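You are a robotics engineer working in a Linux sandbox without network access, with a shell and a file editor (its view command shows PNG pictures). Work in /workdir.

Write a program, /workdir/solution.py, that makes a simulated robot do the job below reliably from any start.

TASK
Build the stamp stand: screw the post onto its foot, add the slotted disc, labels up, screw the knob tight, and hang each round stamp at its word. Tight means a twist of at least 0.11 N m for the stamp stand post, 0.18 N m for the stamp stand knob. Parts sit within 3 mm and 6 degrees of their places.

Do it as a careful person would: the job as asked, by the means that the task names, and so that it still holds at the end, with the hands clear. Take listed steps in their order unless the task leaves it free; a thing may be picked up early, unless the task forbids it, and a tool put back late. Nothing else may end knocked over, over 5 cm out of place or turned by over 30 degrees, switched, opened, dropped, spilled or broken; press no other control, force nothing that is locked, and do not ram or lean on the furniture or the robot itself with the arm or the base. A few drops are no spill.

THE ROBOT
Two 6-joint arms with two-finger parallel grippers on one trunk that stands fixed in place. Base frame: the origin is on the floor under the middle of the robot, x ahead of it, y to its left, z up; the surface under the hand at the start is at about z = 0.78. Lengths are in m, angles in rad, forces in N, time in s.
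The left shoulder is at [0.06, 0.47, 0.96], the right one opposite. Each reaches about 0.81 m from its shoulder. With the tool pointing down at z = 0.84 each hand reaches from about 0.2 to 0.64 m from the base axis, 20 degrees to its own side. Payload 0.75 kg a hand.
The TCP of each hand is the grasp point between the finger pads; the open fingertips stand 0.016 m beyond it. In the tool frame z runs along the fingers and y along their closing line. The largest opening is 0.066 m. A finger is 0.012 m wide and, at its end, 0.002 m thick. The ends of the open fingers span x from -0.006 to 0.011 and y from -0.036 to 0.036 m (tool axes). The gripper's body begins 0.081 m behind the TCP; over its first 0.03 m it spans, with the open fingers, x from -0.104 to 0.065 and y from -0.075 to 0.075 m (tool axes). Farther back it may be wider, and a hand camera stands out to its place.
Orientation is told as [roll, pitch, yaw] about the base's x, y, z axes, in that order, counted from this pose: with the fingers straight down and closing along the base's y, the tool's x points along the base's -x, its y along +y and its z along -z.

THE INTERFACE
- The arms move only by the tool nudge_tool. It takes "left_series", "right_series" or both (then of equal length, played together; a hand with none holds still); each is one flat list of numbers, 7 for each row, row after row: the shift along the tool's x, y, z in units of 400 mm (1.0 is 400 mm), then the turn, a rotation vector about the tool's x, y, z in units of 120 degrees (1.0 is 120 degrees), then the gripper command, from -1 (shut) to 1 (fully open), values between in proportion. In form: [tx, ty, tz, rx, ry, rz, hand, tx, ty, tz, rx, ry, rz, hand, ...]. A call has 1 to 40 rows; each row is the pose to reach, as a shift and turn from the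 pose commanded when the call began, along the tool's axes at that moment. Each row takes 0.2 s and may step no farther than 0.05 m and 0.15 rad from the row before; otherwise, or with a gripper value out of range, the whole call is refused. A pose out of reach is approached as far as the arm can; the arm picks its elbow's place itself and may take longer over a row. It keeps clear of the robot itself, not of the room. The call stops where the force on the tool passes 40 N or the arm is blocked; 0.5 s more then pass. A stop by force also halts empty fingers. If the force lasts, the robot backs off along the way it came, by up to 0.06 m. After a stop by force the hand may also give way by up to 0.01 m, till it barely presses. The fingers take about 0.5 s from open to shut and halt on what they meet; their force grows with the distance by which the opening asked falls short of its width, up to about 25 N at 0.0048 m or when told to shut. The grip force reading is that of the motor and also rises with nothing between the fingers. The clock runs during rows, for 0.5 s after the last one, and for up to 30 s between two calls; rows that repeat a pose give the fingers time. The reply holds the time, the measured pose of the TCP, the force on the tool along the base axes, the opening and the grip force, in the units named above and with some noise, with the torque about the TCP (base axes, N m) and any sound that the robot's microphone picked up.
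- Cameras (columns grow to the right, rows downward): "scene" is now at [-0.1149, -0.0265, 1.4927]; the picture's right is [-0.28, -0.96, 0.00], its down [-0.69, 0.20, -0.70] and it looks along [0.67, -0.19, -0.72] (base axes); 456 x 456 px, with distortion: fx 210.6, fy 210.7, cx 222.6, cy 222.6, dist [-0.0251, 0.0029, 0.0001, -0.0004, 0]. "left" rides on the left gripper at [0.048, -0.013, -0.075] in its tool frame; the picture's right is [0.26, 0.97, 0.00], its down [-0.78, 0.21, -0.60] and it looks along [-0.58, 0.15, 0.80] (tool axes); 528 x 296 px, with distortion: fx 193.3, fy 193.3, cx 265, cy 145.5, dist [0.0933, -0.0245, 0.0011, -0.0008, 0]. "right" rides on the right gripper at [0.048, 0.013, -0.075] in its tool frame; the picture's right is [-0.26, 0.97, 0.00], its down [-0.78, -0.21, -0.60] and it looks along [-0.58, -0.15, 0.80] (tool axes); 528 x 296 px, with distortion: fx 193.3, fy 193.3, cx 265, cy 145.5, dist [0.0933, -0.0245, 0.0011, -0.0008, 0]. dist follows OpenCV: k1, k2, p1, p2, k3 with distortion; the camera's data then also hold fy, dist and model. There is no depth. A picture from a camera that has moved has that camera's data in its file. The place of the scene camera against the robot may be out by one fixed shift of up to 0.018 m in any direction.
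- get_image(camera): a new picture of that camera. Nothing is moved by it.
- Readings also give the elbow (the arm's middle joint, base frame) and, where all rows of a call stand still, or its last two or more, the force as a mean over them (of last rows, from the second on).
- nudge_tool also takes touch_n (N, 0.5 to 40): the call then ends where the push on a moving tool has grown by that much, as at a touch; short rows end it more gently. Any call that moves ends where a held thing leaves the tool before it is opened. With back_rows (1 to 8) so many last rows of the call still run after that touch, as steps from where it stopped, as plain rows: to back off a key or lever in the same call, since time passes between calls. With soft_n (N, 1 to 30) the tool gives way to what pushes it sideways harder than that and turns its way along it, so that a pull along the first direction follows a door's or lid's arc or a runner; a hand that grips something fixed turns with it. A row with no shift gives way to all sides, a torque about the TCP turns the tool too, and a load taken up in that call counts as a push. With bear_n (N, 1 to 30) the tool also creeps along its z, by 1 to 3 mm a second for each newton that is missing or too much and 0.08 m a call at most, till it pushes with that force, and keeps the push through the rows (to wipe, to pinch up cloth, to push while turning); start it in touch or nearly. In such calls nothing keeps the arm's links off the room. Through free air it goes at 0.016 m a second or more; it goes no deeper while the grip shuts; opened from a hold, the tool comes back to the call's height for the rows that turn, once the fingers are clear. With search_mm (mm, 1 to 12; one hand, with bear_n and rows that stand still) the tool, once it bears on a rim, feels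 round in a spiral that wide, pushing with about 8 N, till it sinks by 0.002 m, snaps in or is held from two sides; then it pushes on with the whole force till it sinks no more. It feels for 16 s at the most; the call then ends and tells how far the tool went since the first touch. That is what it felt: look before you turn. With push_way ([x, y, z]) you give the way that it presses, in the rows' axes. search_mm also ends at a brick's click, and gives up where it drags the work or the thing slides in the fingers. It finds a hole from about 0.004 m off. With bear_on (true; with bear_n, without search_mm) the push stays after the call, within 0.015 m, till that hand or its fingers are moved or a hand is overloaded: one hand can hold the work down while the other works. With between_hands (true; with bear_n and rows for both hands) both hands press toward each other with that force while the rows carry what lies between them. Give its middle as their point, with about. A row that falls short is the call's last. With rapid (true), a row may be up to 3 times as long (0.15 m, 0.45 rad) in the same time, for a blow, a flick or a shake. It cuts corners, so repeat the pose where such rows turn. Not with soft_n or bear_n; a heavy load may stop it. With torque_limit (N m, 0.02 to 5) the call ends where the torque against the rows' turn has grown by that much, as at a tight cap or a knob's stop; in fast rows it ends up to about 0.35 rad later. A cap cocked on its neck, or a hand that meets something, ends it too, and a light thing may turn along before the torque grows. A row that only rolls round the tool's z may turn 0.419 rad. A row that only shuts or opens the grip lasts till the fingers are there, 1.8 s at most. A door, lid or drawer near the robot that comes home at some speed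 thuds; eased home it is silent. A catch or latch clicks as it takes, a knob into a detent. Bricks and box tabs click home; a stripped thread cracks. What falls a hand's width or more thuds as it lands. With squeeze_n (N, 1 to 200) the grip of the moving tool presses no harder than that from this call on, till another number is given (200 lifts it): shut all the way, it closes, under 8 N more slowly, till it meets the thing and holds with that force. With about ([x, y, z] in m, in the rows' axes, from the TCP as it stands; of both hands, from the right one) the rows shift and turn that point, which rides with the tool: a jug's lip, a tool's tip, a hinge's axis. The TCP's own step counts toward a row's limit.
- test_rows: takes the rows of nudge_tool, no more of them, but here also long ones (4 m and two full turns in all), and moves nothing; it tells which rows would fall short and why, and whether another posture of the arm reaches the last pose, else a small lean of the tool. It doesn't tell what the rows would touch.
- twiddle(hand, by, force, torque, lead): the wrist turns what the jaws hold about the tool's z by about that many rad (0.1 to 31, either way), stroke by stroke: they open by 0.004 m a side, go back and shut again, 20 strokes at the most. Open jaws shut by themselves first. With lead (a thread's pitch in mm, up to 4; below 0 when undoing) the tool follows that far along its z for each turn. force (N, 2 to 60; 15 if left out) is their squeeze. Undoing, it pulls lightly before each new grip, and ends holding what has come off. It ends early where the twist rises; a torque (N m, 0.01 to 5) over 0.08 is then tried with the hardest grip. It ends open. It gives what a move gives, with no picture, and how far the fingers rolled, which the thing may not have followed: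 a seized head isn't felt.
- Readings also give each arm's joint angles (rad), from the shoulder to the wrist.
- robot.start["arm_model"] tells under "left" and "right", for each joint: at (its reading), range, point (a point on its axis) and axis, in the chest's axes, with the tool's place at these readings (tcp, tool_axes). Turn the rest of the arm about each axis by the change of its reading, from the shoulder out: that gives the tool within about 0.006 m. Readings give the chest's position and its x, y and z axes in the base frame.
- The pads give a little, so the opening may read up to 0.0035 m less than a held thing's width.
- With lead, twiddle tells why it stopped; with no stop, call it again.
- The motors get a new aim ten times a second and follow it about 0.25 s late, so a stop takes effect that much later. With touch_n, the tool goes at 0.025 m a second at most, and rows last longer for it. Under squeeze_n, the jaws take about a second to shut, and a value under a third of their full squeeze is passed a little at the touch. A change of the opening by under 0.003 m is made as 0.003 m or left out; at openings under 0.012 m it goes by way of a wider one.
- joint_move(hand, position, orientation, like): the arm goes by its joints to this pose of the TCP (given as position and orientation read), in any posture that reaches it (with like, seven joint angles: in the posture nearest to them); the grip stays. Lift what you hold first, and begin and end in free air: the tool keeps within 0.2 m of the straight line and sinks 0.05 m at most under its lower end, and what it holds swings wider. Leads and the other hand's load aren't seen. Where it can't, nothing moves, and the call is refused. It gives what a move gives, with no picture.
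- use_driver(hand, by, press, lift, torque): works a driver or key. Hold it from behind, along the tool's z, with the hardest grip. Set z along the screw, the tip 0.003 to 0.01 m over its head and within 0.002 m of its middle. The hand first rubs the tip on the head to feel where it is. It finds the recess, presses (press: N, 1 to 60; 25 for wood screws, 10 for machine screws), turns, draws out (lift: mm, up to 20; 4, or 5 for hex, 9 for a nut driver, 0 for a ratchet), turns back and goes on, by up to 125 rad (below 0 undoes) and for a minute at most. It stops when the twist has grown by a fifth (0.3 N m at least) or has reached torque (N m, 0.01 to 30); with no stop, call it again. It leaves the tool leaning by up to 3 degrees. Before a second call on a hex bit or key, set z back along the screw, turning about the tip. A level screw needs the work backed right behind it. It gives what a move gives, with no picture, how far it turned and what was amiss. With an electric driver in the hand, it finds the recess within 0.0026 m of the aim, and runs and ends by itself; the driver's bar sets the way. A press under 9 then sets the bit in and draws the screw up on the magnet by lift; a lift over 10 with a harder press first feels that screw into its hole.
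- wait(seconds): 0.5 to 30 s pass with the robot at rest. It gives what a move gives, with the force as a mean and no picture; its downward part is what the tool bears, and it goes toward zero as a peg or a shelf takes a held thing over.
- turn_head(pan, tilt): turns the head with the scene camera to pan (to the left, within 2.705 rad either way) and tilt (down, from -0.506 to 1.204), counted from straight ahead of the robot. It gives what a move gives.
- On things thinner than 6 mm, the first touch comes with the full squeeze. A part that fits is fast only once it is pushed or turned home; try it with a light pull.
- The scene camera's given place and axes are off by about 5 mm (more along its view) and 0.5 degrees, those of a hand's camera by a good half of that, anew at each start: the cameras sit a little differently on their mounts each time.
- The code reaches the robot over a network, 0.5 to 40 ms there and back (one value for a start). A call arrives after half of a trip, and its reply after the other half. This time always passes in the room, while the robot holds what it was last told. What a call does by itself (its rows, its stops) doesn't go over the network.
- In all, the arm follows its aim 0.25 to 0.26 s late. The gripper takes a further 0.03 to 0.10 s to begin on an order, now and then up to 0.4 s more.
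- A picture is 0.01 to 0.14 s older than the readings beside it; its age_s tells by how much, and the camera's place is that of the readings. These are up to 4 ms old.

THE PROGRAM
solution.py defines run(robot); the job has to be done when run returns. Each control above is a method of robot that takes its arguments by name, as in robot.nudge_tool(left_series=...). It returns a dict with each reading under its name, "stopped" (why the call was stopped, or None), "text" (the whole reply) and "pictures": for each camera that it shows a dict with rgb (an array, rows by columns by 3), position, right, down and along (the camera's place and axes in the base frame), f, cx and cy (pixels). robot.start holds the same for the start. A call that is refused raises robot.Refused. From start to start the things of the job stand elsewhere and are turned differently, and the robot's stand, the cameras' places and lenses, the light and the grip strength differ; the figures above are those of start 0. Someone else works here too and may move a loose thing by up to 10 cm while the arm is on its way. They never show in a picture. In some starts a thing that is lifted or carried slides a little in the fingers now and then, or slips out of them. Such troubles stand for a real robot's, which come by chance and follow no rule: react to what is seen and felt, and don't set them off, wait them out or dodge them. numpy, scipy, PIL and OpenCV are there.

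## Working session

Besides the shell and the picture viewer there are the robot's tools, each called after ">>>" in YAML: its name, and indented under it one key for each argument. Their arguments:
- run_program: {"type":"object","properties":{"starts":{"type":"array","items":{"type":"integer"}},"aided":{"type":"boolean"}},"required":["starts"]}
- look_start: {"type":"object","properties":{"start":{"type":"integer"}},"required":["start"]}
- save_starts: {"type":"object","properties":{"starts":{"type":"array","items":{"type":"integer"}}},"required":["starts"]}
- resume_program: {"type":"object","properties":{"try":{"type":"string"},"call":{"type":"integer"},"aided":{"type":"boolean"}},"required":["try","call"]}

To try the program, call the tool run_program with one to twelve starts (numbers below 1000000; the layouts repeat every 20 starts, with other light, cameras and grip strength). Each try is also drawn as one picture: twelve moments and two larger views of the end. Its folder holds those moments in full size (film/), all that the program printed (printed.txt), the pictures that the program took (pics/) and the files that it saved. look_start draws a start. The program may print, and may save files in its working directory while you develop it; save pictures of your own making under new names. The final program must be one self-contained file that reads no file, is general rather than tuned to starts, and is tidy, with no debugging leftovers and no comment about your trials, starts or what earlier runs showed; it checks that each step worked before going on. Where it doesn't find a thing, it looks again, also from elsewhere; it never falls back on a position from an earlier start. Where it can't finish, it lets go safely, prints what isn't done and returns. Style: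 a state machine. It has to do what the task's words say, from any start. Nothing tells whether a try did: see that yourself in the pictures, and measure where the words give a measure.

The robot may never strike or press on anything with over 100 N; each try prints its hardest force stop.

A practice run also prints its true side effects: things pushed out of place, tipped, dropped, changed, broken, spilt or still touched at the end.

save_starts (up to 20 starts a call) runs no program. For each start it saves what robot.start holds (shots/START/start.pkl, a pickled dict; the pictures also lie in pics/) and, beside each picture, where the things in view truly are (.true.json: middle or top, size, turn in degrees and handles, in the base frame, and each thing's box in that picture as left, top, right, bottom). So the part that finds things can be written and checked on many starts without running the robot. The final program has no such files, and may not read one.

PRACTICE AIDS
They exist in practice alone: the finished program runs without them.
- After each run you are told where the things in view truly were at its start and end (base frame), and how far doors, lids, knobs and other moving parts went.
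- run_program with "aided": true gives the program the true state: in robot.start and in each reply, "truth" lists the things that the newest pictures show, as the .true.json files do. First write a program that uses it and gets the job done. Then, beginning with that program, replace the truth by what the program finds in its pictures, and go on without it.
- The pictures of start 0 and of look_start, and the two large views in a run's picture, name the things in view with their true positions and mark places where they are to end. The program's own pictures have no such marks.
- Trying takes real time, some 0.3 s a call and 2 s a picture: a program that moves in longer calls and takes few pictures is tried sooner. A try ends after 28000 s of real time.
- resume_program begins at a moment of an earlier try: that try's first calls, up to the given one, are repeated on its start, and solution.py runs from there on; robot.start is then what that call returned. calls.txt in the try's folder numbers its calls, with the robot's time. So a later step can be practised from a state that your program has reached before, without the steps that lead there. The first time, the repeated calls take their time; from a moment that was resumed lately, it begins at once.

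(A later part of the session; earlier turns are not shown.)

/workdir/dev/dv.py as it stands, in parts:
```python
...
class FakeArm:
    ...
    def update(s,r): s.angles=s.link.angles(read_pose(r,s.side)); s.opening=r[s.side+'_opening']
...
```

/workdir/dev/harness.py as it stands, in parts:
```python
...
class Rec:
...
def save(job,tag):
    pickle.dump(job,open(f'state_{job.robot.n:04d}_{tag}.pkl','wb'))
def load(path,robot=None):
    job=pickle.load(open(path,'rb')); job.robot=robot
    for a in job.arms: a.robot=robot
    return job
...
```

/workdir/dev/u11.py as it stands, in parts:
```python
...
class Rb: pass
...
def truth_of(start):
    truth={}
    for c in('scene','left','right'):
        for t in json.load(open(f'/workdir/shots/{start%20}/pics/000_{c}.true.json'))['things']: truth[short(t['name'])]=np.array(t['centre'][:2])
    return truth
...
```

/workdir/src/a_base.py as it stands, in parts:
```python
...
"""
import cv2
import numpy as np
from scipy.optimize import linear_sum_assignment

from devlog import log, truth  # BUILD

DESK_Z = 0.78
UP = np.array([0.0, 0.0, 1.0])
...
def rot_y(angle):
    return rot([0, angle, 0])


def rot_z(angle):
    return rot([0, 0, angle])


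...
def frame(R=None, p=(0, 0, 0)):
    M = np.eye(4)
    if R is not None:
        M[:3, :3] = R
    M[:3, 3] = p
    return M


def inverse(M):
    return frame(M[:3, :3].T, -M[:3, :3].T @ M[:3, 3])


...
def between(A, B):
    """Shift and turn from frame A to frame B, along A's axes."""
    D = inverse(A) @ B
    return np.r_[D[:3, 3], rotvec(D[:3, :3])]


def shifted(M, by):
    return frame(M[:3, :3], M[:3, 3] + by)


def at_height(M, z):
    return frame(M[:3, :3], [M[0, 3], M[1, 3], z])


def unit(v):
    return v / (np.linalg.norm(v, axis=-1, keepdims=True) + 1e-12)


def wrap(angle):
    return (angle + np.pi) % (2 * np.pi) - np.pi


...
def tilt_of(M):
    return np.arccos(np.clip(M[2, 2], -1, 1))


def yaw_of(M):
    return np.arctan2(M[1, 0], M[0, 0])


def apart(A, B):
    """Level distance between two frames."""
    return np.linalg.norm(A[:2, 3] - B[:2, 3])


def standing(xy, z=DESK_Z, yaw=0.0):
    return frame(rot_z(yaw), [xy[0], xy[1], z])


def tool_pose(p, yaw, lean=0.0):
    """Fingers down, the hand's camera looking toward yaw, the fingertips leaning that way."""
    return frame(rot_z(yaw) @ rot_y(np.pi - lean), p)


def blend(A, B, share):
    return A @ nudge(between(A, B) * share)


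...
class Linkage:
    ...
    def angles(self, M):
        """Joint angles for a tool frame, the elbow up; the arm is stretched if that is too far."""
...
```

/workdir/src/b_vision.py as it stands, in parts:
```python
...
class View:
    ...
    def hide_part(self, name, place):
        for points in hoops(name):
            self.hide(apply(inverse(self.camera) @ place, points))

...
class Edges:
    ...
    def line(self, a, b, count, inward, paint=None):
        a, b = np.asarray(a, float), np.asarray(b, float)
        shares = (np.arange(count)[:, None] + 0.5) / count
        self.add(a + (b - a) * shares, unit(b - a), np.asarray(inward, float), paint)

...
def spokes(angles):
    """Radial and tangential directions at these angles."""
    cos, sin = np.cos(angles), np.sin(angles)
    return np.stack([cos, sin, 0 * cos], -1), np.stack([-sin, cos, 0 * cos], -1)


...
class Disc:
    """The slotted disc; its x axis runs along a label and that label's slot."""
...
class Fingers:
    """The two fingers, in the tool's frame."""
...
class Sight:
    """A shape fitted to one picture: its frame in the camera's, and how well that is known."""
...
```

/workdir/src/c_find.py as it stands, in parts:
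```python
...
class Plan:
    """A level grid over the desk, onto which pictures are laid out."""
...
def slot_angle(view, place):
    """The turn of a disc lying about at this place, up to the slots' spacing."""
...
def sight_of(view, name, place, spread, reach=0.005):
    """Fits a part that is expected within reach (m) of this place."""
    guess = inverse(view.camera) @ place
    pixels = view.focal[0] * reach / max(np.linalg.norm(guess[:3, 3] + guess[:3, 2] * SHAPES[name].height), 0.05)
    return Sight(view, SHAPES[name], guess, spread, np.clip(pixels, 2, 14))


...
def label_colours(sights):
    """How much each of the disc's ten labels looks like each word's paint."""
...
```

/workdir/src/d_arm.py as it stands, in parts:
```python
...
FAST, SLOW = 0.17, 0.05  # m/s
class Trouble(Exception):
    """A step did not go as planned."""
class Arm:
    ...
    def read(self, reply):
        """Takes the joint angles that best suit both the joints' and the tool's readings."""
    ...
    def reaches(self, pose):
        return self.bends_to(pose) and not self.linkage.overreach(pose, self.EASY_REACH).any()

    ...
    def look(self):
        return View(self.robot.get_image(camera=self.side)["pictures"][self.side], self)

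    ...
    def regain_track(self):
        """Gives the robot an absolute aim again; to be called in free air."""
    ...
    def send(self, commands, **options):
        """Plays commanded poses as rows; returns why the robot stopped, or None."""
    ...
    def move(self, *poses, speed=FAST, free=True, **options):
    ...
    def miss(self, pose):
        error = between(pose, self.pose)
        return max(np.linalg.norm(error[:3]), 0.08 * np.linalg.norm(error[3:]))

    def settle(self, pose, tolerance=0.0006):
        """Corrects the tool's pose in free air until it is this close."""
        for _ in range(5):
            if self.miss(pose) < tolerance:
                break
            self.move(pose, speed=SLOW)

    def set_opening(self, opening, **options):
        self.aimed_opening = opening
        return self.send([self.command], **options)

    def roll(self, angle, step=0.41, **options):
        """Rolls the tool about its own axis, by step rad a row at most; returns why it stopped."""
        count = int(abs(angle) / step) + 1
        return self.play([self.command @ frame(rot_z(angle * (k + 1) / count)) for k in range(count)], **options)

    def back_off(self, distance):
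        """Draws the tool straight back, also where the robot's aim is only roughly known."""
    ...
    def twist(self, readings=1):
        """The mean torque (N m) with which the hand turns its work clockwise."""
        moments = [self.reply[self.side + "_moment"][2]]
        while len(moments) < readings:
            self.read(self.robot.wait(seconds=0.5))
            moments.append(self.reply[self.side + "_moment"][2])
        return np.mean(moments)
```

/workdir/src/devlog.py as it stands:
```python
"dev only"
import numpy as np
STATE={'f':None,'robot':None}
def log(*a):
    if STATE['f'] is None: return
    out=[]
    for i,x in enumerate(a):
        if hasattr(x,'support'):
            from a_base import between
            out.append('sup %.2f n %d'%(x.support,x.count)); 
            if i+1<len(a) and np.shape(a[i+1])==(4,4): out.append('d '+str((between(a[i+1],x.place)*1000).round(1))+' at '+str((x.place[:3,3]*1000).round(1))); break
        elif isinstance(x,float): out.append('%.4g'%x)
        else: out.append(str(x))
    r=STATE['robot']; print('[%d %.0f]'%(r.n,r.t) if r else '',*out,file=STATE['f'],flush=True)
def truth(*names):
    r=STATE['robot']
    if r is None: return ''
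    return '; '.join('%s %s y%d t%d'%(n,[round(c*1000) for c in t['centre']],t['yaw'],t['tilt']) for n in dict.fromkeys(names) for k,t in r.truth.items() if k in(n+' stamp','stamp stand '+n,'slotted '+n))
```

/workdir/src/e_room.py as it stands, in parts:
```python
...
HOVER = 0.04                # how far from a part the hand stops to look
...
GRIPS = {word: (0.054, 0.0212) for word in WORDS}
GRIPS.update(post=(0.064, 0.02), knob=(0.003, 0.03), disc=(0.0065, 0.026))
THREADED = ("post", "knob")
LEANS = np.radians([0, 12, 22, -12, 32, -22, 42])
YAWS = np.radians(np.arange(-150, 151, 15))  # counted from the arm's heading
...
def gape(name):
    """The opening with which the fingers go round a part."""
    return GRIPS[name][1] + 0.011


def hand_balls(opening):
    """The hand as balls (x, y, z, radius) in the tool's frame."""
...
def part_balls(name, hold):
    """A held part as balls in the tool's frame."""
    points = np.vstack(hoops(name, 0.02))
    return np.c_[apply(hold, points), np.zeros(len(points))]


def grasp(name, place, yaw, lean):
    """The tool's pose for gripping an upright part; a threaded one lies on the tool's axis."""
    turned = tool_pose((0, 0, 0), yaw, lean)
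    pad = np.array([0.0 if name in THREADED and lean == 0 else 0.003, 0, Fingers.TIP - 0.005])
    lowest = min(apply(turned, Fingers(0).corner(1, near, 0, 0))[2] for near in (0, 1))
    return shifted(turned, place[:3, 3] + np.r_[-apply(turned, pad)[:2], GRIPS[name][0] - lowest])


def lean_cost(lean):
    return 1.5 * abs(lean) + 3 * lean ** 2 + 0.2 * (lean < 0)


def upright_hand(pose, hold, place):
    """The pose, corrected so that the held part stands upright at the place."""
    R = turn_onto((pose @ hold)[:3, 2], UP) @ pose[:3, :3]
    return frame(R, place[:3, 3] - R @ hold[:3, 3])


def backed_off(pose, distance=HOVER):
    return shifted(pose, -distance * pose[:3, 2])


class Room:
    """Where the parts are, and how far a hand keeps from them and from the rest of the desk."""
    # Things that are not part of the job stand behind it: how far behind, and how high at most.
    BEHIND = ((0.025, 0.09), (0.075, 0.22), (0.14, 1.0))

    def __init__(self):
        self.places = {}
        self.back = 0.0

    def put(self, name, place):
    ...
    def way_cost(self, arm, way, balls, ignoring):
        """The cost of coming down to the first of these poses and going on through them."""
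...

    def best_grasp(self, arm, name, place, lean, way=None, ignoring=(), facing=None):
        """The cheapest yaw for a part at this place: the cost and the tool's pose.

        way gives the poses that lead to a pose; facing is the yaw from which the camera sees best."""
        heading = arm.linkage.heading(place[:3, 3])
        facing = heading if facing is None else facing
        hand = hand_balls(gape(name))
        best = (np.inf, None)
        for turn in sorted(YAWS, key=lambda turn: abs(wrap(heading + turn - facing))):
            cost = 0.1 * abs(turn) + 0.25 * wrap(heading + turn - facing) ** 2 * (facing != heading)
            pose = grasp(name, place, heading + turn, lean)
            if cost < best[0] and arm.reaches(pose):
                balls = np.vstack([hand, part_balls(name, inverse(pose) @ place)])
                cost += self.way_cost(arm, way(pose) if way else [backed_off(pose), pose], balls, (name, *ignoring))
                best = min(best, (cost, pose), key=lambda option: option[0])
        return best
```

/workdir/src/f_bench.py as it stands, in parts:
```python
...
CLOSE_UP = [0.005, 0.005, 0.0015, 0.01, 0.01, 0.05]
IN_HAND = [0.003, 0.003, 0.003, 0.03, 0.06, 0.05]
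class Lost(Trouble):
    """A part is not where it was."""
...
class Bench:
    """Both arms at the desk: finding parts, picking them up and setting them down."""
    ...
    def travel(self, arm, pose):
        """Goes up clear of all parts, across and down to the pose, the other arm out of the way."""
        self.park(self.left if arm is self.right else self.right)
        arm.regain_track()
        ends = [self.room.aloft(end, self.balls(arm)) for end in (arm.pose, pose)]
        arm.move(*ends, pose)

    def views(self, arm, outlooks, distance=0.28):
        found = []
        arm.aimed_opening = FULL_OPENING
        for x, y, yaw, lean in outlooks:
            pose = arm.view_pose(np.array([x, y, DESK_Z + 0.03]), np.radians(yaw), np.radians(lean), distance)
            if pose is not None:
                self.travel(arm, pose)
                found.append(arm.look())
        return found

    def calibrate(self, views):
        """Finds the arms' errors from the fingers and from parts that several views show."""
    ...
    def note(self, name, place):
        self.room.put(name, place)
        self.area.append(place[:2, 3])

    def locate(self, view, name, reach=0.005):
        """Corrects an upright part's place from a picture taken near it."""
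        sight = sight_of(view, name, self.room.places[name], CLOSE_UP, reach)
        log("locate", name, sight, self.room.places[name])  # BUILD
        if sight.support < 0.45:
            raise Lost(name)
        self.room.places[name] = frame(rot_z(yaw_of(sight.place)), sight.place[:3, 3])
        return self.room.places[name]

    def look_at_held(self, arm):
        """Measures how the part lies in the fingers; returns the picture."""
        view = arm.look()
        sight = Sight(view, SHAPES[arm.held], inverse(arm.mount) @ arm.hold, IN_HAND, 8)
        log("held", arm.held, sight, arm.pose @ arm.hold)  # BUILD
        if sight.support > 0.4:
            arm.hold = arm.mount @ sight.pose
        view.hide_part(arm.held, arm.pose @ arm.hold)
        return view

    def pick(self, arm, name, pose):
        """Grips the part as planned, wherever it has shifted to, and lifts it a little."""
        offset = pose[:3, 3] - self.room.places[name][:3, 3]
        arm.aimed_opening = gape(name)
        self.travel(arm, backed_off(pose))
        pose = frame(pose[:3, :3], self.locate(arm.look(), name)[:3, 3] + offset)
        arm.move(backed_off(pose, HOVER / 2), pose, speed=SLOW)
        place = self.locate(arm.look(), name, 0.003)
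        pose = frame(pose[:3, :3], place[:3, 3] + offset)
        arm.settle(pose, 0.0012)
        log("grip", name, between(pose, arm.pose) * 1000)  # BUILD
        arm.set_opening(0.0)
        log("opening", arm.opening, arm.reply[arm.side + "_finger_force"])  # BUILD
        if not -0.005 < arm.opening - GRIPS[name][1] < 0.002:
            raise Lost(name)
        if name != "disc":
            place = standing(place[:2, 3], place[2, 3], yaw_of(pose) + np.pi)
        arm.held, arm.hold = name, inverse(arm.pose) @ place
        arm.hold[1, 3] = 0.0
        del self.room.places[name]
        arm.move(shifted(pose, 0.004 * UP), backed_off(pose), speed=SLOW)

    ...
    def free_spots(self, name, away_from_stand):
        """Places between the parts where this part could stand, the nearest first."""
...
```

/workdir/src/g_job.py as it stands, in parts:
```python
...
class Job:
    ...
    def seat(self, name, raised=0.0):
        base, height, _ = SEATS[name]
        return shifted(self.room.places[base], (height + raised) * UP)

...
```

```bash
cd /workdir/dev; cat > u18.py <<'E'
from u11 import *
from g_job import *
import f_bench
rb=Rb(); rb.start=pickle.load(open('/workdir/shots/0/start.pkl','rb'))
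def setup(s):
    t=truth_of(s); job=Job(rb)
    for n in SHAPES: job.bench.note(n,standing(t[n]))
    return job
if __name__=='__main__':
  for s in range(20):
    out=[]
    for stage in('post','knob-early','knob'):
        job=setup(s); b=job.bench; R=job.room; name=stage[:4]
        if stage!='post': R.places['post']=job.seat('post')
        if stage=='knob': R.places['disc']=job.seat('disc')
        S=b.free_spots(name,0); o=[(R.best_grasp(b.right,name,p,0.)[0],p) for p in S]; o=[x for x in o if x[0]<9]
        good=[]
        for lean in LEANS:
            f=R.best_grasp(b.left,name,R.places[name],lean)[0]
            if f<9: good+=[(f+c+R.best_grasp(b.left,name,p,lean)[0]+lean_cost(lean),round(np.degrees(lean))) for c,p in o if p[1,3]>-.25]
        good=sorted(g for g in good if g[0]<99)
        out.append('%s %d/%d/%d %s'%(stage,len(S),len(o),len(good),'%.1f@%d'%good[0] if good else 'NONE'))
    print(s,' | '.join(out))
E
time python3 u18.py
```

```text
0 post 91/89/92 0.0@0 | knob-early 58/52/0 NONE | knob 66/53/0 NONE
1 post 118/97/162 0.0@0 | knob-early 95/65/72 0.3@0 | knob 110/66/56 0.3@0
2 post 138/61/39 0.5@12 | knob-early 110/33/45 0.3@0 | knob 131/46/45 0.3@0
3 post 157/104/162 0.0@0 | knob-early 121/55/28 1.6@-12 | knob 106/43/9 1.9@-12
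4 post 127/81/76 0.4@12 | knob-early 103/45/0 NONE | knob 76/24/0 NONE
5 post 221/158/219 1.0@-12 | knob-early 190/130/156 0.0@0 | knob 187/96/156 0.0@0
6 post 160/86/208 0.0@0 | knob-early 133/44/36 0.2@0 | knob 139/44/12 0.6@0
7 post 241/124/167 0.0@0 | knob-early 203/96/70 0.0@0 | knob 184/47/67 0.2@0
8 post 133/98/133 1.3@22 | knob-early 94/40/32 1.1@0 | knob 109/53/25 1.1@0
9 post 144/128/276 0.0@0 | knob-early 96/64/125 0.1@0 | knob 80/47/101 0.1@0
10 post 191/138/267 0.1@0 | knob-early 147/79/130 0.0@0 | knob 137/59/123 0.0@0
11 post 160/133/286 0.0@0 | knob-early 135/100/82 0.2@0 | knob 125/65/79 0.2@0
12 post 156/107/332 0.4@12 | knob-early 126/69/66 1.1@22 | knob 122/56/30 1.2@12
13 post 188/148/110 0.0@0 | knob-early 149/98/63 0.2@0 | knob 138/70/63 0.2@0
14 post 168/139/173 1.0@-12 | knob-early 142/104/161 0.1@0 | knob 151/71/161 0.1@0
15 post 131/76/140 0.0@0 | knob-early 109/50/49 0.4@0 | knob 115/42/17 0.4@0
16 post 194/128/198 0.0@0 | knob-early 144/85/43 0.1@0 | knob 149/65/35 0.1@0
17 post 184/163/390 0.0@0 | knob-early 148/109/187 0.2@0 | knob 113/60/44 1.0@0
18 post 116/79/196 0.0@0 | knob-early 77/46/38 1.0@0 | knob 85/40/22 1.9@22
19 post 172/119/166 0.5@12 | knob-early 137/76/23 0.7@0 | knob 145/67/5 1.6@0
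real	3m56.878s
user	3m56.775s
sys	0m0.179s
```

```bash
cd /workdir; python3 - <<'E'
s=open('src/d_arm.py').read()
s=s.replace('''    def set_opening(''','''    def glide(self, start, end, tolerance):
        """Runs from start to end, again until it arrives this close to that line."""
        way = unit((end - start)[:3, 3])
        for attempt in range(4):
            if attempt or self.miss(start) > 0.004:
                self.move(start, speed=SLOW)
            for share in (0.55, 1.0):
                self.move(blend(start, end, share), speed=SLOW)
            if np.linalg.norm(np.cross(way, (self.pose - end)[:3, 3])) < tolerance * (1 + attempt / 4):
                break
        log("glide", attempt, (self.pose - end)[:3, 3] * 1000)  # BUILD

    def set_opening(''')
open('src/d_arm.py','w').write(s)

s=open('src/e_room.py').read()
a=s.index('    def best_grasp(')
s=s[:a]+'''    def best_yaw(self, arm, name, goal, lean):
        """The cheapest yaw of the hand for an upright part at this goal: the cost and the tool's pose."""
        heading = arm.linkage.heading(goal.place[:3, 3])
        hand, best = hand_balls(gape(name)), (np.inf, None)
        costs = 0.1 * abs(YAWS)
        if goal.facing is not None:
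            costs = costs + 0.25 * wrap(heading + YAWS - goal.facing) ** 2
        for cost, turn in sorted(zip(costs, YAWS)):
            pose = grasp(name, goal.place, heading + turn, lean)
            if cost < best[0] and arm.reaches(pose):
                balls = np.vstack([hand, part_balls(name, inverse(pose) @ goal.place)])
                cost += self.way_cost(arm, goal.way(pose), balls, (name, *goal.touching))
                best = cheapest(best, (cost, pose))
        return best

    def best_grasp(self, arm, name, *goals, limit=np.inf):
        """The cheapest grasp that suits all these goals: the cost and the tool's pose at each."""
        best = (limit, None)
        for lean in LEANS:
            cost, poses = lean_cost(lean), []
            for goal in goals:
                if cost < best[0]:
                    more, pose = self.best_yaw(arm, name, goal, lean)
                    cost, poses = cost + more, [*poses, pose]
            best = cheapest(best, (cost, poses))
        return best if best[1] else (np.inf, None)
'''
s=s.replace('''class Room:
''','''def cheapest(*options):
    return min(options, key=lambda option: option[0])


class Goal:
    """A place for a part, with the shifts (m) from which it is brought there.

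    touching names the parts that it is to touch; facing is the yaw from which the camera sees best."""

    def __init__(self, place, shifts=(), touching=(), facing=None):
        self.place, self.shifts, self.touching, self.facing = place, shifts, touching, facing

    def way(self, pose):
        return [shifted(pose, shift) for shift in self.shifts] + [pose] if self.shifts else [backed_off(pose), pose]


class Room:
''')
s=s.replace('''def grasp(name, place, yaw, lean):
    """The tool's pose for gripping an upright part; a threaded one lies on the tool's axis."""
    turned = tool_pose((0, 0, 0), yaw, lean)
    pad = np.array([0.0 if name in THREADED and lean == 0 else 0.003, 0, Fingers.TIP - 0.005])
''','''def grasp(name, place, yaw, lean, off_axis=0.003):
    """The tool's pose for gripping an upright part; the pads' middle lies off the tool's axis."""
    turned = tool_pose((0, 0, 0), yaw, lean)
    pad = np.array([off_axis, 0, Fingers.TIP - 0.005])
''')
s=s.replace('THREADED = ("post", "knob")\n','')
open('src/e_room.py','w').write(s)

s=open('src/f_bench.py').read()
a=s.index('    def locate(')
s=s[:a]+'''    def locate(self, view, name, reach=0.005):
        """Corrects an upright part's place from a picture taken near it."""
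        expected = self.room.places[name]
        sight = sight_of(view, name, expected, CLOSE_UP, reach)
        if name == "disc" and sight.support < 0.75:
            turn = wrap(10 * (slot_angle(view, expected) - yaw_of(expected))) / 10
            again = sight_of(view, name, expected @ frame(rot_z(turn)), CLOSE_UP, reach)
            sight = max(sight, again, key=lambda sight: sight.support)
        log("locate", name, sight, expected)  # BUILD
        if sight.support < 0.45:
            raise Lost(name)
        self.room.places[name] = frame(rot_z(yaw_of(sight.place)), sight.place[:3, 3])
        return self.room.places[name]

    def look_at_held(self, arm):
        """Measures how the part lies in the fingers, where it may have slid or swung; returns the picture."""
        view, sights = arm.look(), []
        pads = frame(None, (0.003, 0, Fingers.TIP - 0.003))
        for swing, turn in itertools.product((0, -0.06, 0.06, -0.13, 0.13), (0, -0.14, 0.14)):
            if turn == 0 or arm.held == "disc":
                hold = pads @ frame(rot_y(swing)) @ inverse(pads) @ arm.hold @ frame(rot_z(turn))
                sights.append(Sight(view, SHAPES[arm.held], inverse(arm.mount) @ hold, IN_HAND, 8))
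                if sights[-1].support > 0.7:
                    break
        sight = max(sights, key=lambda sight: sight.support)
        log("held", arm.held, len(sights), sight, arm.pose @ arm.hold)  # BUILD
        if sight.support > 0.4:
            arm.hold = arm.mount @ sight.pose
        view.hide_part(arm.held, arm.pose @ arm.hold)
        return view

    def close_on(self, arm, name, place):
        arm.set_opening(0.0)
        if not -0.005 < arm.opening - GRIPS[name][1] < 0.002:
            log("opening", arm.opening)  # BUILD
            raise Lost(name)
        if name != "disc":
            place = standing(place[:2, 3], place[2, 3], yaw_of(arm.pose) + np.pi)
        arm.hold = inverse(arm.pose) @ place
        arm.hold[1, 3] = 0.0

    def pick(self, arm, name, pose):
        """Grips the part as planned, wherever it has shifted to, and lifts it a little."""
        offset = pose[:3, 3] - self.room.places[name][:3, 3]
        arm.aimed_opening = gape(name)
        self.travel(arm, backed_off(pose))
        pose = frame(pose[:3, :3], self.locate(arm.look(), name)[:3, 3] + offset)
        arm.move(backed_off(pose, HOVER / 2), pose, speed=SLOW)
        place = self.locate(arm.look(), name, 0.003)
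        pose = frame(pose[:3, :3], place[:3, 3] + offset)
        arm.settle(pose, 0.0012)
        log("grip", name, between(pose, arm.pose) * 1000, truth(name))  # BUILD
        self.close_on(arm, name, place)
        arm.held = name
        del self.room.places[name]
        arm.move(shifted(pose, 0.004 * UP), backed_off(pose), speed=SLOW)

    def let_go(self, arm, place):
        """Opens the fingers round the part, which rests at this place, and draws them back."""
        name, arm.held = arm.held, None
        self.room.places[name] = frame(rot_z(yaw_of(arm.pose @ arm.hold)), place[:3, 3])
        arm.set_opening(gape(name))
        arm.back_off(HOVER)

    def set_down(self, arm, spot, pose):
        """Stands the held part at the spot, the hand turned as in this pose."""
        name = arm.held
        self.travel(arm, backed_off(pose))
        self.look_at_held(arm)
        pose = upright_hand(pose, arm.hold, spot)
        arm.move(shifted(pose, 0.005 * UP), speed=SLOW)
        arm.move(shifted(pose, -0.001 * UP), speed=SLOW, free=False)
        self.let_go(arm, spot)
        self.locate(arm.look(), name)

    def free_spots(self, name, here, away_from_stand):
        """Places between the parts where this part could stand, the nearest first."""
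        hull, spots = cv2.convexHull(np.float32(self.area)), []
        for xy in Plan().xy[::8, ::8].reshape(-1, 2):
            if cv2.pointPolygonTest(hull, tuple(xy), False) >= 0:
                spot = standing(xy)
                gap = min(apart(spot, place) - SHAPES[other].radius
                          for other, place in self.room.places.items() if other != name)
                if gap > SHAPES[name].radius + 0.016 and apart(spot, self.room.places["foot"]) > away_from_stand:
                    spots.append(spot)
        return sorted(spots, key=lambda spot: apart(spot, here))

    def plan_shift(self, name, away_from_stand, limit=np.inf):
        """A way for either arm to move the part to where the right hand can take it well.

        Returns the cost, the arm, its poses at both ends and the new place."""
        here, best = self.room.places[name], (limit, None)
        firsts = [(lean_cost(lean) + cost, arm, lean, pose) for arm in self.arms for lean in LEANS
                  for cost, pose in [self.room.best_yaw(arm, name, Goal(here), lean)]]
        least = cheapest(*firsts)[0]
        for spot in self.free_spots(name, here, away_from_stand):
            carry = 4 * apart(spot, here)
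            if least + carry < best[0]:
                onward = self.room.best_grasp(self.right, name, Goal(spot), limit=best[0] - least - carry)[0]
                for first, arm, lean, pose in firsts:
                    if first + carry + onward < best[0]:
                        second, end = self.room.best_yaw(arm, name, Goal(spot), lean)
                        best = cheapest(best, (first + second + carry + onward, (arm, pose, end, spot)))
        return best

    def shift(self, name, plan):
        arm, pose, end, spot = plan
        log("shift", name, arm.side, spot[:2, 3], 180 - np.degrees(tilt_of(pose)))  # BUILD
        self.pick(arm, name, pose)
        self.set_down(arm, spot, end)
'''
open('src/f_bench.py','w').write(s)
s=open('src/a_base.py').read()
s=s.replace('import cv2\n','import enum\nimport itertools\n\nimport cv2\n')
open('src/a_base.py','w').write(s)
E
cat > src/g_job.py <<'E'
from f_bench import *  # BUILD
# ---------------------------------------------------------------- the job

# What each part sits on, the height of its seat over that part's base, and of the stud's tip over the seat.
SEATS = {"post": ("foot", 0.0225, 0.0118), "disc": ("post", 0.084, 0.032), "knob": ("disc", 0.02, 0.012)}
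LEAD_IN = 0.007  # how far a part slides onto its stud before the thread takes
ROLL_LIMIT = 2.7
TIGHT = {"post": (0.11, 0.19), "knob": (0.18, 0.27)}  # the twist asked, and the twist aimed at
NECK_AT, HEAD_AT = 0.0675, 0.051  # a hung stamp's distance from the post, and its head's underside
ENTRY, LIFTED = 0.0355, 0.0045    # a stamp goes into its slot from this far out, and this much raised
STAND_REACH = 0.135               # stamps that stand nearer to the post can be in the way


class State(enum.Enum):
    SURVEY = enum.auto()
    PLACE_POST = enum.auto()
    SCREW_POST = enum.auto()
    PLACE_DISC = enum.auto()
    PLACE_KNOB = enum.auto()
    SCREW_KNOB = enum.auto()
    READ_LABELS = enum.auto()
    HANG_STAMP = enum.auto()
    END = enum.auto()


class Job:
    def __init__(self, robot):
        self.robot = robot
        self.bench = Bench(robot)
        self.room, self.arms, self.arm = self.bench.room, self.bench.arms, self.bench.right
        self.mounted, self.tight = [], []
        self.slots = {}  # the turn of each word's slot from the disc's x axis
        self.state = State.SURVEY

    def run(self):
        steps = {
            State.SURVEY: self.survey,
            State.PLACE_POST: lambda: self.place("post"),
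            State.SCREW_POST: lambda: self.screw("post"),
            State.PLACE_DISC: lambda: self.place("disc"),
            State.PLACE_KNOB: lambda: self.place("knob"),
            State.SCREW_KNOB: lambda: self.screw("knob"),
            State.READ_LABELS: self.read_labels,
            State.HANG_STAMP: self.hang_next,
        }
        while self.state is not State.END:
            checkpoint(self)  # BUILD
            steps[self.state]()
            self.state = self.next_state()

    def next_state(self):
        """The first step that is still to do."""
        for state, done in ((State.PLACE_POST, "post" in self.mounted), (State.SCREW_POST, "post" in self.tight),
                            (State.PLACE_DISC, "disc" in self.mounted),
                            (State.PLACE_KNOB, "knob" in self.mounted), (State.SCREW_KNOB, "knob" in self.tight),
                            (State.READ_LABELS, self.slots), (State.HANG_STAMP, not self.loose_stamps())):
            if not done:
                return state
        return State.END

    def loose_stamps(self):
        return [word for word in WORDS if word not in self.mounted]

    def survey(self):
        views = [view for arm in self.arms for view in self.bench.views(arm, SURVEY[arm.side])]
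        for name, place in self.bench.calibrate(views).items():
            self.bench.note(name, place)

    # ------------------------------------------------------------ where things belong

    def seat(self, name, raised=0.0):
        if name in WORDS:
            slot = self.room.places["disc"] @ frame(rot_z(self.slots[name]))
            return slot @ frame(None, (NECK_AT, 0, Disc.PLATE - HEAD_AT + raised))
        base, height, _ = SEATS[name]
        return shifted(self.room.places[base], (height + raised) * UP)

    def goal(self, name):
        seat = self.seat(name)
        if name in WORDS:
            return Goal(seat, (ENTRY * seat[:3, 0] + LIFTED * UP, LIFTED * UP), ("disc",), yaw_of(seat))
        return Goal(seat, ((SEATS[name][2] + 0.015) * UP,), ("foot", "post", "disc"))

    def locate_stand(self, view, name):
        """Corrects the place of the whole stand from one of its parts."""
        for other in self.mounted:
            if other != name and self.room.places[other][2, 3] + SHAPES[other].height > self.room.places[name][2, 3] + SHAPES[name].height:
                view.hide_part(other, self.room.places[other])
        before = self.room.places[name]
        after = self.bench.locate(view, name)
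        change = at_height(after, 0) @ inverse(at_height(before, 0))
        for other in ("foot", *self.mounted):
            if other != name:
                self.room.places[other] = change @ self.room.places[other]
        return after

    # ------------------------------------------------------------ the steps

    def take(self, name):
        """Gets the part into the right hand; returns the hand's pose for putting it in its place."""
        for relayed in (False, True):
            cost, poses = self.room.best_grasp(self.arm, name, Goal(self.room.places[name]), self.goal(name))
            log("take", name, cost, poses and 180 - np.degrees(tilt_of(poses[0])))  # BUILD
            plan = not relayed and cost > 2.5 and self.bench.plan_shift(name, STAND_REACH * (name in WORDS), cost - 1.5)[1]
            if not plan:
                break
            self.bench.shift(name, plan)
        if not poses:
            raise Trouble(f"no way to take the {name}")
        self.bench.pick(self.arm, name, poses[0])
        return poses[1]

    def place(self, name):
        """Slides a part onto its stud, trying round about the first aim where it does not go on."""
        arm, (base, _, stud) = self.arm, SEATS[name]
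        pose = self.take(name)

        def hand(raised, offset=0 * UP):
            return shifted(upright_hand(pose, arm.hold, self.seat(name, stud + raised)), offset)
        self.bench.travel(arm, hand(0.01))
        for offset in (0 * UP, *(0.0012 * spokes(np.arange(6) * np.pi * 2 / 3 + np.arange(6) // 3 * np.pi)[0])):
            view = self.bench.look_at_held(arm)
            if name != "disc":
                self.locate_stand(view, base)
            arm.glide(hand(0.01, offset), hand(0.002, offset), 0.0005)
            log("over", name, truth(name, base))  # BUILD
            arm.move(hand(-0.005, offset), speed=SLOW / 2, free=False)
            short = (arm.pose - hand(-0.005))[2, 3]
            log("short", short * 1000, (arm.pose - hand(-0.005, offset))[:2, 3] * 1000, arm.reply["right_ft_force"], truth(name, base))  # BUILD
            if short < 0.0018:
                break
            arm.move(hand(0.01, offset), speed=SLOW)
        else:
            raise Trouble(f"the {name} does not go onto the stud")
        rest = 0.0 if name == "disc" else stud - LEAD_IN
        arm.move(hand(rest - stud - 0.001, offset), speed=SLOW / 2, free=False)
        self.bench.let_go(arm, self.seat(name, rest))
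        found = self.bench.locate(arm.look(), name)
        log("placed", truth(name, base))  # BUILD
        if apart(found, self.seat(name)) > 0.004 or (found - self.seat(name, rest))[2, 3] > 0.0035:
            raise Trouble(f"the {name} is not down on its stud")
        self.mounted.append(name)

    def grip_to_turn(self, name, roll):
        """Grips the part on the tool's axis, the wrist rolled this far, and bears down on the stand."""
        arm = self.arm

        def hand():
            place = self.room.places[name]
            return grasp(name, place, arm.linkage.heading(place[:3, 3]) - roll, 0.0, off_axis=0.0)
        arm.regain_track()
        if np.linalg.norm((arm.pose - hand())[:3, 3]) < 0.01:
            arm.roll(roll - arm.angles[5])
        else:
            self.bench.travel(arm, backed_off(hand()))
            self.locate_stand(arm.look(), name)
        arm.move(hand(), speed=SLOW)
        self.locate_stand(arm.look(), name)
        arm.settle(hand(), 0.001)
        self.bench.close_on(arm, name, self.room.places[name])
        arm.send([shifted(arm.command, -0.004 * UP)])

    def ease_grip(self, name):
        self.arm.send([shifted(self.arm.command, 0.003 * UP)])
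        self.arm.set_opening(gape(name))

    def screw(self, name):
        """Runs the part down in long strokes, then tightens it in short ones."""
        arm, (asked, aim) = self.arm, TIGHT[name]
        arm.aimed_opening = gape(name)
        seated = False
        for _ in range(12):
            self.grip_to_turn(name, -1.5 if seated else -ROLL_LIMIT)
            twists = []
            while seated and len(twists) < 14:
                arm.roll(0.12)
                twists.append(arm.twist(3))
                log("tighten", twists[-1], truth(name, "foot", "disc"))  # BUILD
                if twists[-1] > aim or len(twists) > 3 and min(twists[-4:]) > asked + 0.02:
                    self.tight.append(name)
                    break
                seated = len(twists) < 4 or max(twists) > 0.07
            if not twists:
                seated = bool(arm.roll(ROLL_LIMIT - arm.angles[5], torque_limit=0.1))
                log("stroke", seated, arm.angles[5], arm.twist(), arm.reply["right_ft_force"], truth(name, "foot", "disc"))  # BUILD
            self.ease_grip(name)
            if name in self.tight:
                break
        else:
            raise Trouble(f"the {name} does not come tight")
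        arm.back_off(HOVER)
        arm.regain_track()
        view = arm.look()
        self.locate_stand(view, name)
        self.locate_stand(view, SEATS[name][0])
        log("gap", (self.room.places[name] - self.seat(name))[2, 3] * 1000, truth(name, "foot", "disc"))  # BUILD

    def read_labels(self):
        """Matches the labels to the stamps by their colours."""
        x, y = self.room.places["disc"][:2, 3]
        sights = []
        for view in self.bench.views(self.arm, ((x, y, 90, -10), (x, y, -30, -10)), 0.2, self.room.places["disc"][2, 3]):
            sights.append(sight_of(view, "disc", self.locate_stand(view, "disc"), CLOSE_UP, 0.002))
        likeness = label_colours(sights)
        labels, words = linear_sum_assignment(-likeness)
        log("labels", [WORDS[k] for k in words], likeness[labels, words])  # BUILD
        if likeness[labels, words].min() < 0.15:
            raise Trouble("the labels are not clear")
        self.slots = {WORDS[word]: label * np.pi / 5 for label, word in zip(labels, words)}

    def hang_next(self):
        """Hangs the stamp nearest to the stand that can be hung, or else clears the nearest one away."""
        places = self.room.places
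        words = sorted(self.loose_stamps(), key=lambda word: apart(places[word], places["foot"]))
        for word in words:
            if self.room.best_grasp(self.arm, word, Goal(places[word]), self.goal(word), limit=3.5)[1]:
                return self.hang(word)
        if apart(places[words[0]], places["foot"]) < STAND_REACH:
            cost, plan = self.bench.plan_shift(words[0], STAND_REACH)
            if plan:
                return self.bench.shift(words[0], plan)
        self.hang(words[0])

    def hang(self, word):
        arm = self.arm
        pose = self.take(word)

        def hand(out, raised):
            seat = self.seat(word, raised)
            return upright_hand(pose, arm.hold, shifted(seat, out * seat[:3, 0]))
        self.bench.travel(arm, hand(ENTRY, LIFTED))
        self.locate_stand(self.bench.look_at_held(arm), "disc")
        arm.glide(hand(ENTRY, LIFTED), hand(0.0235, LIFTED), 0.0008)
        arm.move(hand(0.0, LIFTED), speed=SLOW / 2, free=False)
        log("in", between(self.seat(word), arm.pose @ arm.hold) * 1000, truth(word, "disc"))  # BUILD
        arm.move(hand(0.0, -0.001), speed=SLOW / 2, free=False)
        self.bench.let_go(arm, self.seat(word))
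        view = arm.look()
        found = self.bench.locate(view, word)
        self.mounted.append(word)
        self.locate_stand(view, "disc")
        log("hung", word, between(self.seat(word), self.room.places[word])[:3] * 1000, truth(word, "disc"))  # BUILD
E
python3 - <<'E'
s=open('/workdir/src/f_bench.py').read()
s=s.replace('''    def views(self, arm, outlooks, distance=0.28):''','''    def views(self, arm, outlooks, distance=0.28, z=DESK_Z + 0.03):''').replace('np.array([x, y, DESK_Z + 0.03])','np.array([x, y, z])')
open('/workdir/src/f_bench.py','w').write(s)
E
cat >> src/devlog.py <<'E'
def checkpoint(job):
    if STATE['f'] is None: return
    import harness; log('==',job.state.name); harness.save(job,job.state.name)
E
sed -i 's/from devlog import log, truth /from devlog import log, truth, checkpoint /' src/a_base.py
cat > dev/full.py <<'E'
import sys; sys.path.insert(0,'/workdir/dev')
from harness import *
import devlog
from g_job import *
def run(robot):
    robot=Rec(robot); devlog.STATE.update(f=open('dev.txt','w'),robot=robot)
    job=Job(robot)
    try: job.run()
    except Exception: print(traceback.format_exc()[-500:])
    print('t',robot.t,robot.n,job.state,job.mounted)
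E
cp dev/full.py solution.py
cat > dev/u18.py <<'E'
from u11 import *
from g_job import *
rb=Rb(); rb.start=pickle.load(open('/workdir/shots/0/start.pkl','rb'))
def setup(s):
    t=truth_of(s); job=Job(rb)
    for n in SHAPES: job.bench.note(n,standing(t[n]))
    return job
def dry(s,yaw):
    job=setup(s); R=job.room; b=job.bench; out=[]
    def shift(name,plan): R.places[name]=plan[3]; out.append('{%s %s%d}'%(name,plan[0].side[0],round(180-np.degrees(tilt_of(plan[1])))))
    def pick(arm,name,pose): out.append('%s%d'%(name[:2],round(180-np.degrees(tilt_of(pose)))))
    def hang(w): job.take(w); R.places[w]=job.seat(w); job.mounted.append(w)
    b.shift,b.pick,job.hang=shift,pick,hang
    try:
        for n in SEATS: hang(n)
        R.places['disc']=R.places['disc']@frame(rot_z(yaw)); job.slots={w:k*np.pi/5 for k,w in enumerate(WORDS)}
        for i in range(20):
            if job.loose_stamps(): job.hang_next()
    except Trouble as e: out.append('!!! '+str(e))
    return out
if __name__=='__main__':
  for s in range(int(sys.argv[1]),20,2):
    t0=time.time(); print(s,*dry(s,s*1.7),'%.0fs'%(time.time()-t0),flush=True)
E
cd dev; export OMP_NUM_THREADS=1 OPENBLAS_NUM_THREADS=1; python3 u18.py 0 > /tmp/a0 & python3 u18.py 1 > /tmp/a1; wait; sort -n /tmp/a0 /tmp/a1
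```

```text
0 po32 di0 !!! no way to take the knob 6s
1 po22 di0 {knob l0} kn0 se12 ru12 vo0 co0 du0 cr12 {final r12} {draft r12} po0 {draft r0} !!! no way to take the draft 12s
2 {post l12} po0 di0 kn32 fi0 ru12 du0 vo0 dr0 au12 cr22 {copy r32} po12 {sent l42} !!! no way to take the sent 6s
3 po22 di0 {knob l12} kn12 vo0 dr0 au0 se0 co0 ru12 po0 du22 fi0 cr22 4s
4 {post l12} po0 di0 !!! no way to take the knob 7s
5 po42 di0 kn0 fi0 po12 se0 co0 cr0 du12 !!! no way to take the rush 7s
6 {post l0} po0 di0 {knob l0} kn0 dr0 ru0 fi12 po0 co0 vo0 se0 cr0 du22 au12 4s
7 {post l0} po0 di0 kn22 se0 dr0 co0 fi0 vo12 po12 cr12 au32 {rush r0} !!! no way to take the rush 3s
8 po12 di0 {knob l0} kn0 vo12 dr12 se12 po0 du0 co0 au0 cr22 {rush r0} fi0 ru0 7s
9 po22 di0 kn22 vo0 po0 fi0 ru0 co0 se0 dr0 cr0 du12 au12 1s
10 po32 di0 kn12 dr0 ru0 co0 se0 po12 vo0 cr0 fi0 du12 au0 1s
11 po12 di0 kn22 du12 se22 dr0 co0 au0 po0 {rush r22} fi0 {rush r0} !!! no way to take the rush 9s
12 po0 di0 {knob l12} kn0 ru0 dr12 vo0 po0 co0 se12 cr12 fi12 du22 au12 4s
13 po22 di0 kn32 du0 ru0 dr0 fi0 vo0 po12 cr0 {audit r0} au12 {copy r0} !!! no way to take the copy 4s
14 po22 di0 kn0 dr22 po0 ru12 vo0 co0 fi0 cr0 se0 du0 au0 1s
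15 po12 di0 {knob l0} kn0 vo12 du12 dr0 ru0 po0 co0 se0 fi0 cr12 au12 5s
16 {post l0} po0 di0 kn22 co22 fi22 vo0 ru0 cr12 po0 du32 {sent l22} se0 {draft r0} !!! no way to take the draft 5s
17 {post l0} po0 di0 {knob l0} kn0 vo0 ru0 co0 dr0 fi0 se22 po0 au0 cr22 du12 5s
18 po32 di0 {knob l0} kn0 dr0 vo22 se22 co0 po0 fi0 au22 {due r12} {rush r12} cr12 {rush r0} !!! no way to take the rush 15s
19 po22 di0 {knob l0} kn0 vo22 dr0 cr0 po0 fi0 se0 co0 du22 ru0 au12 8s
```

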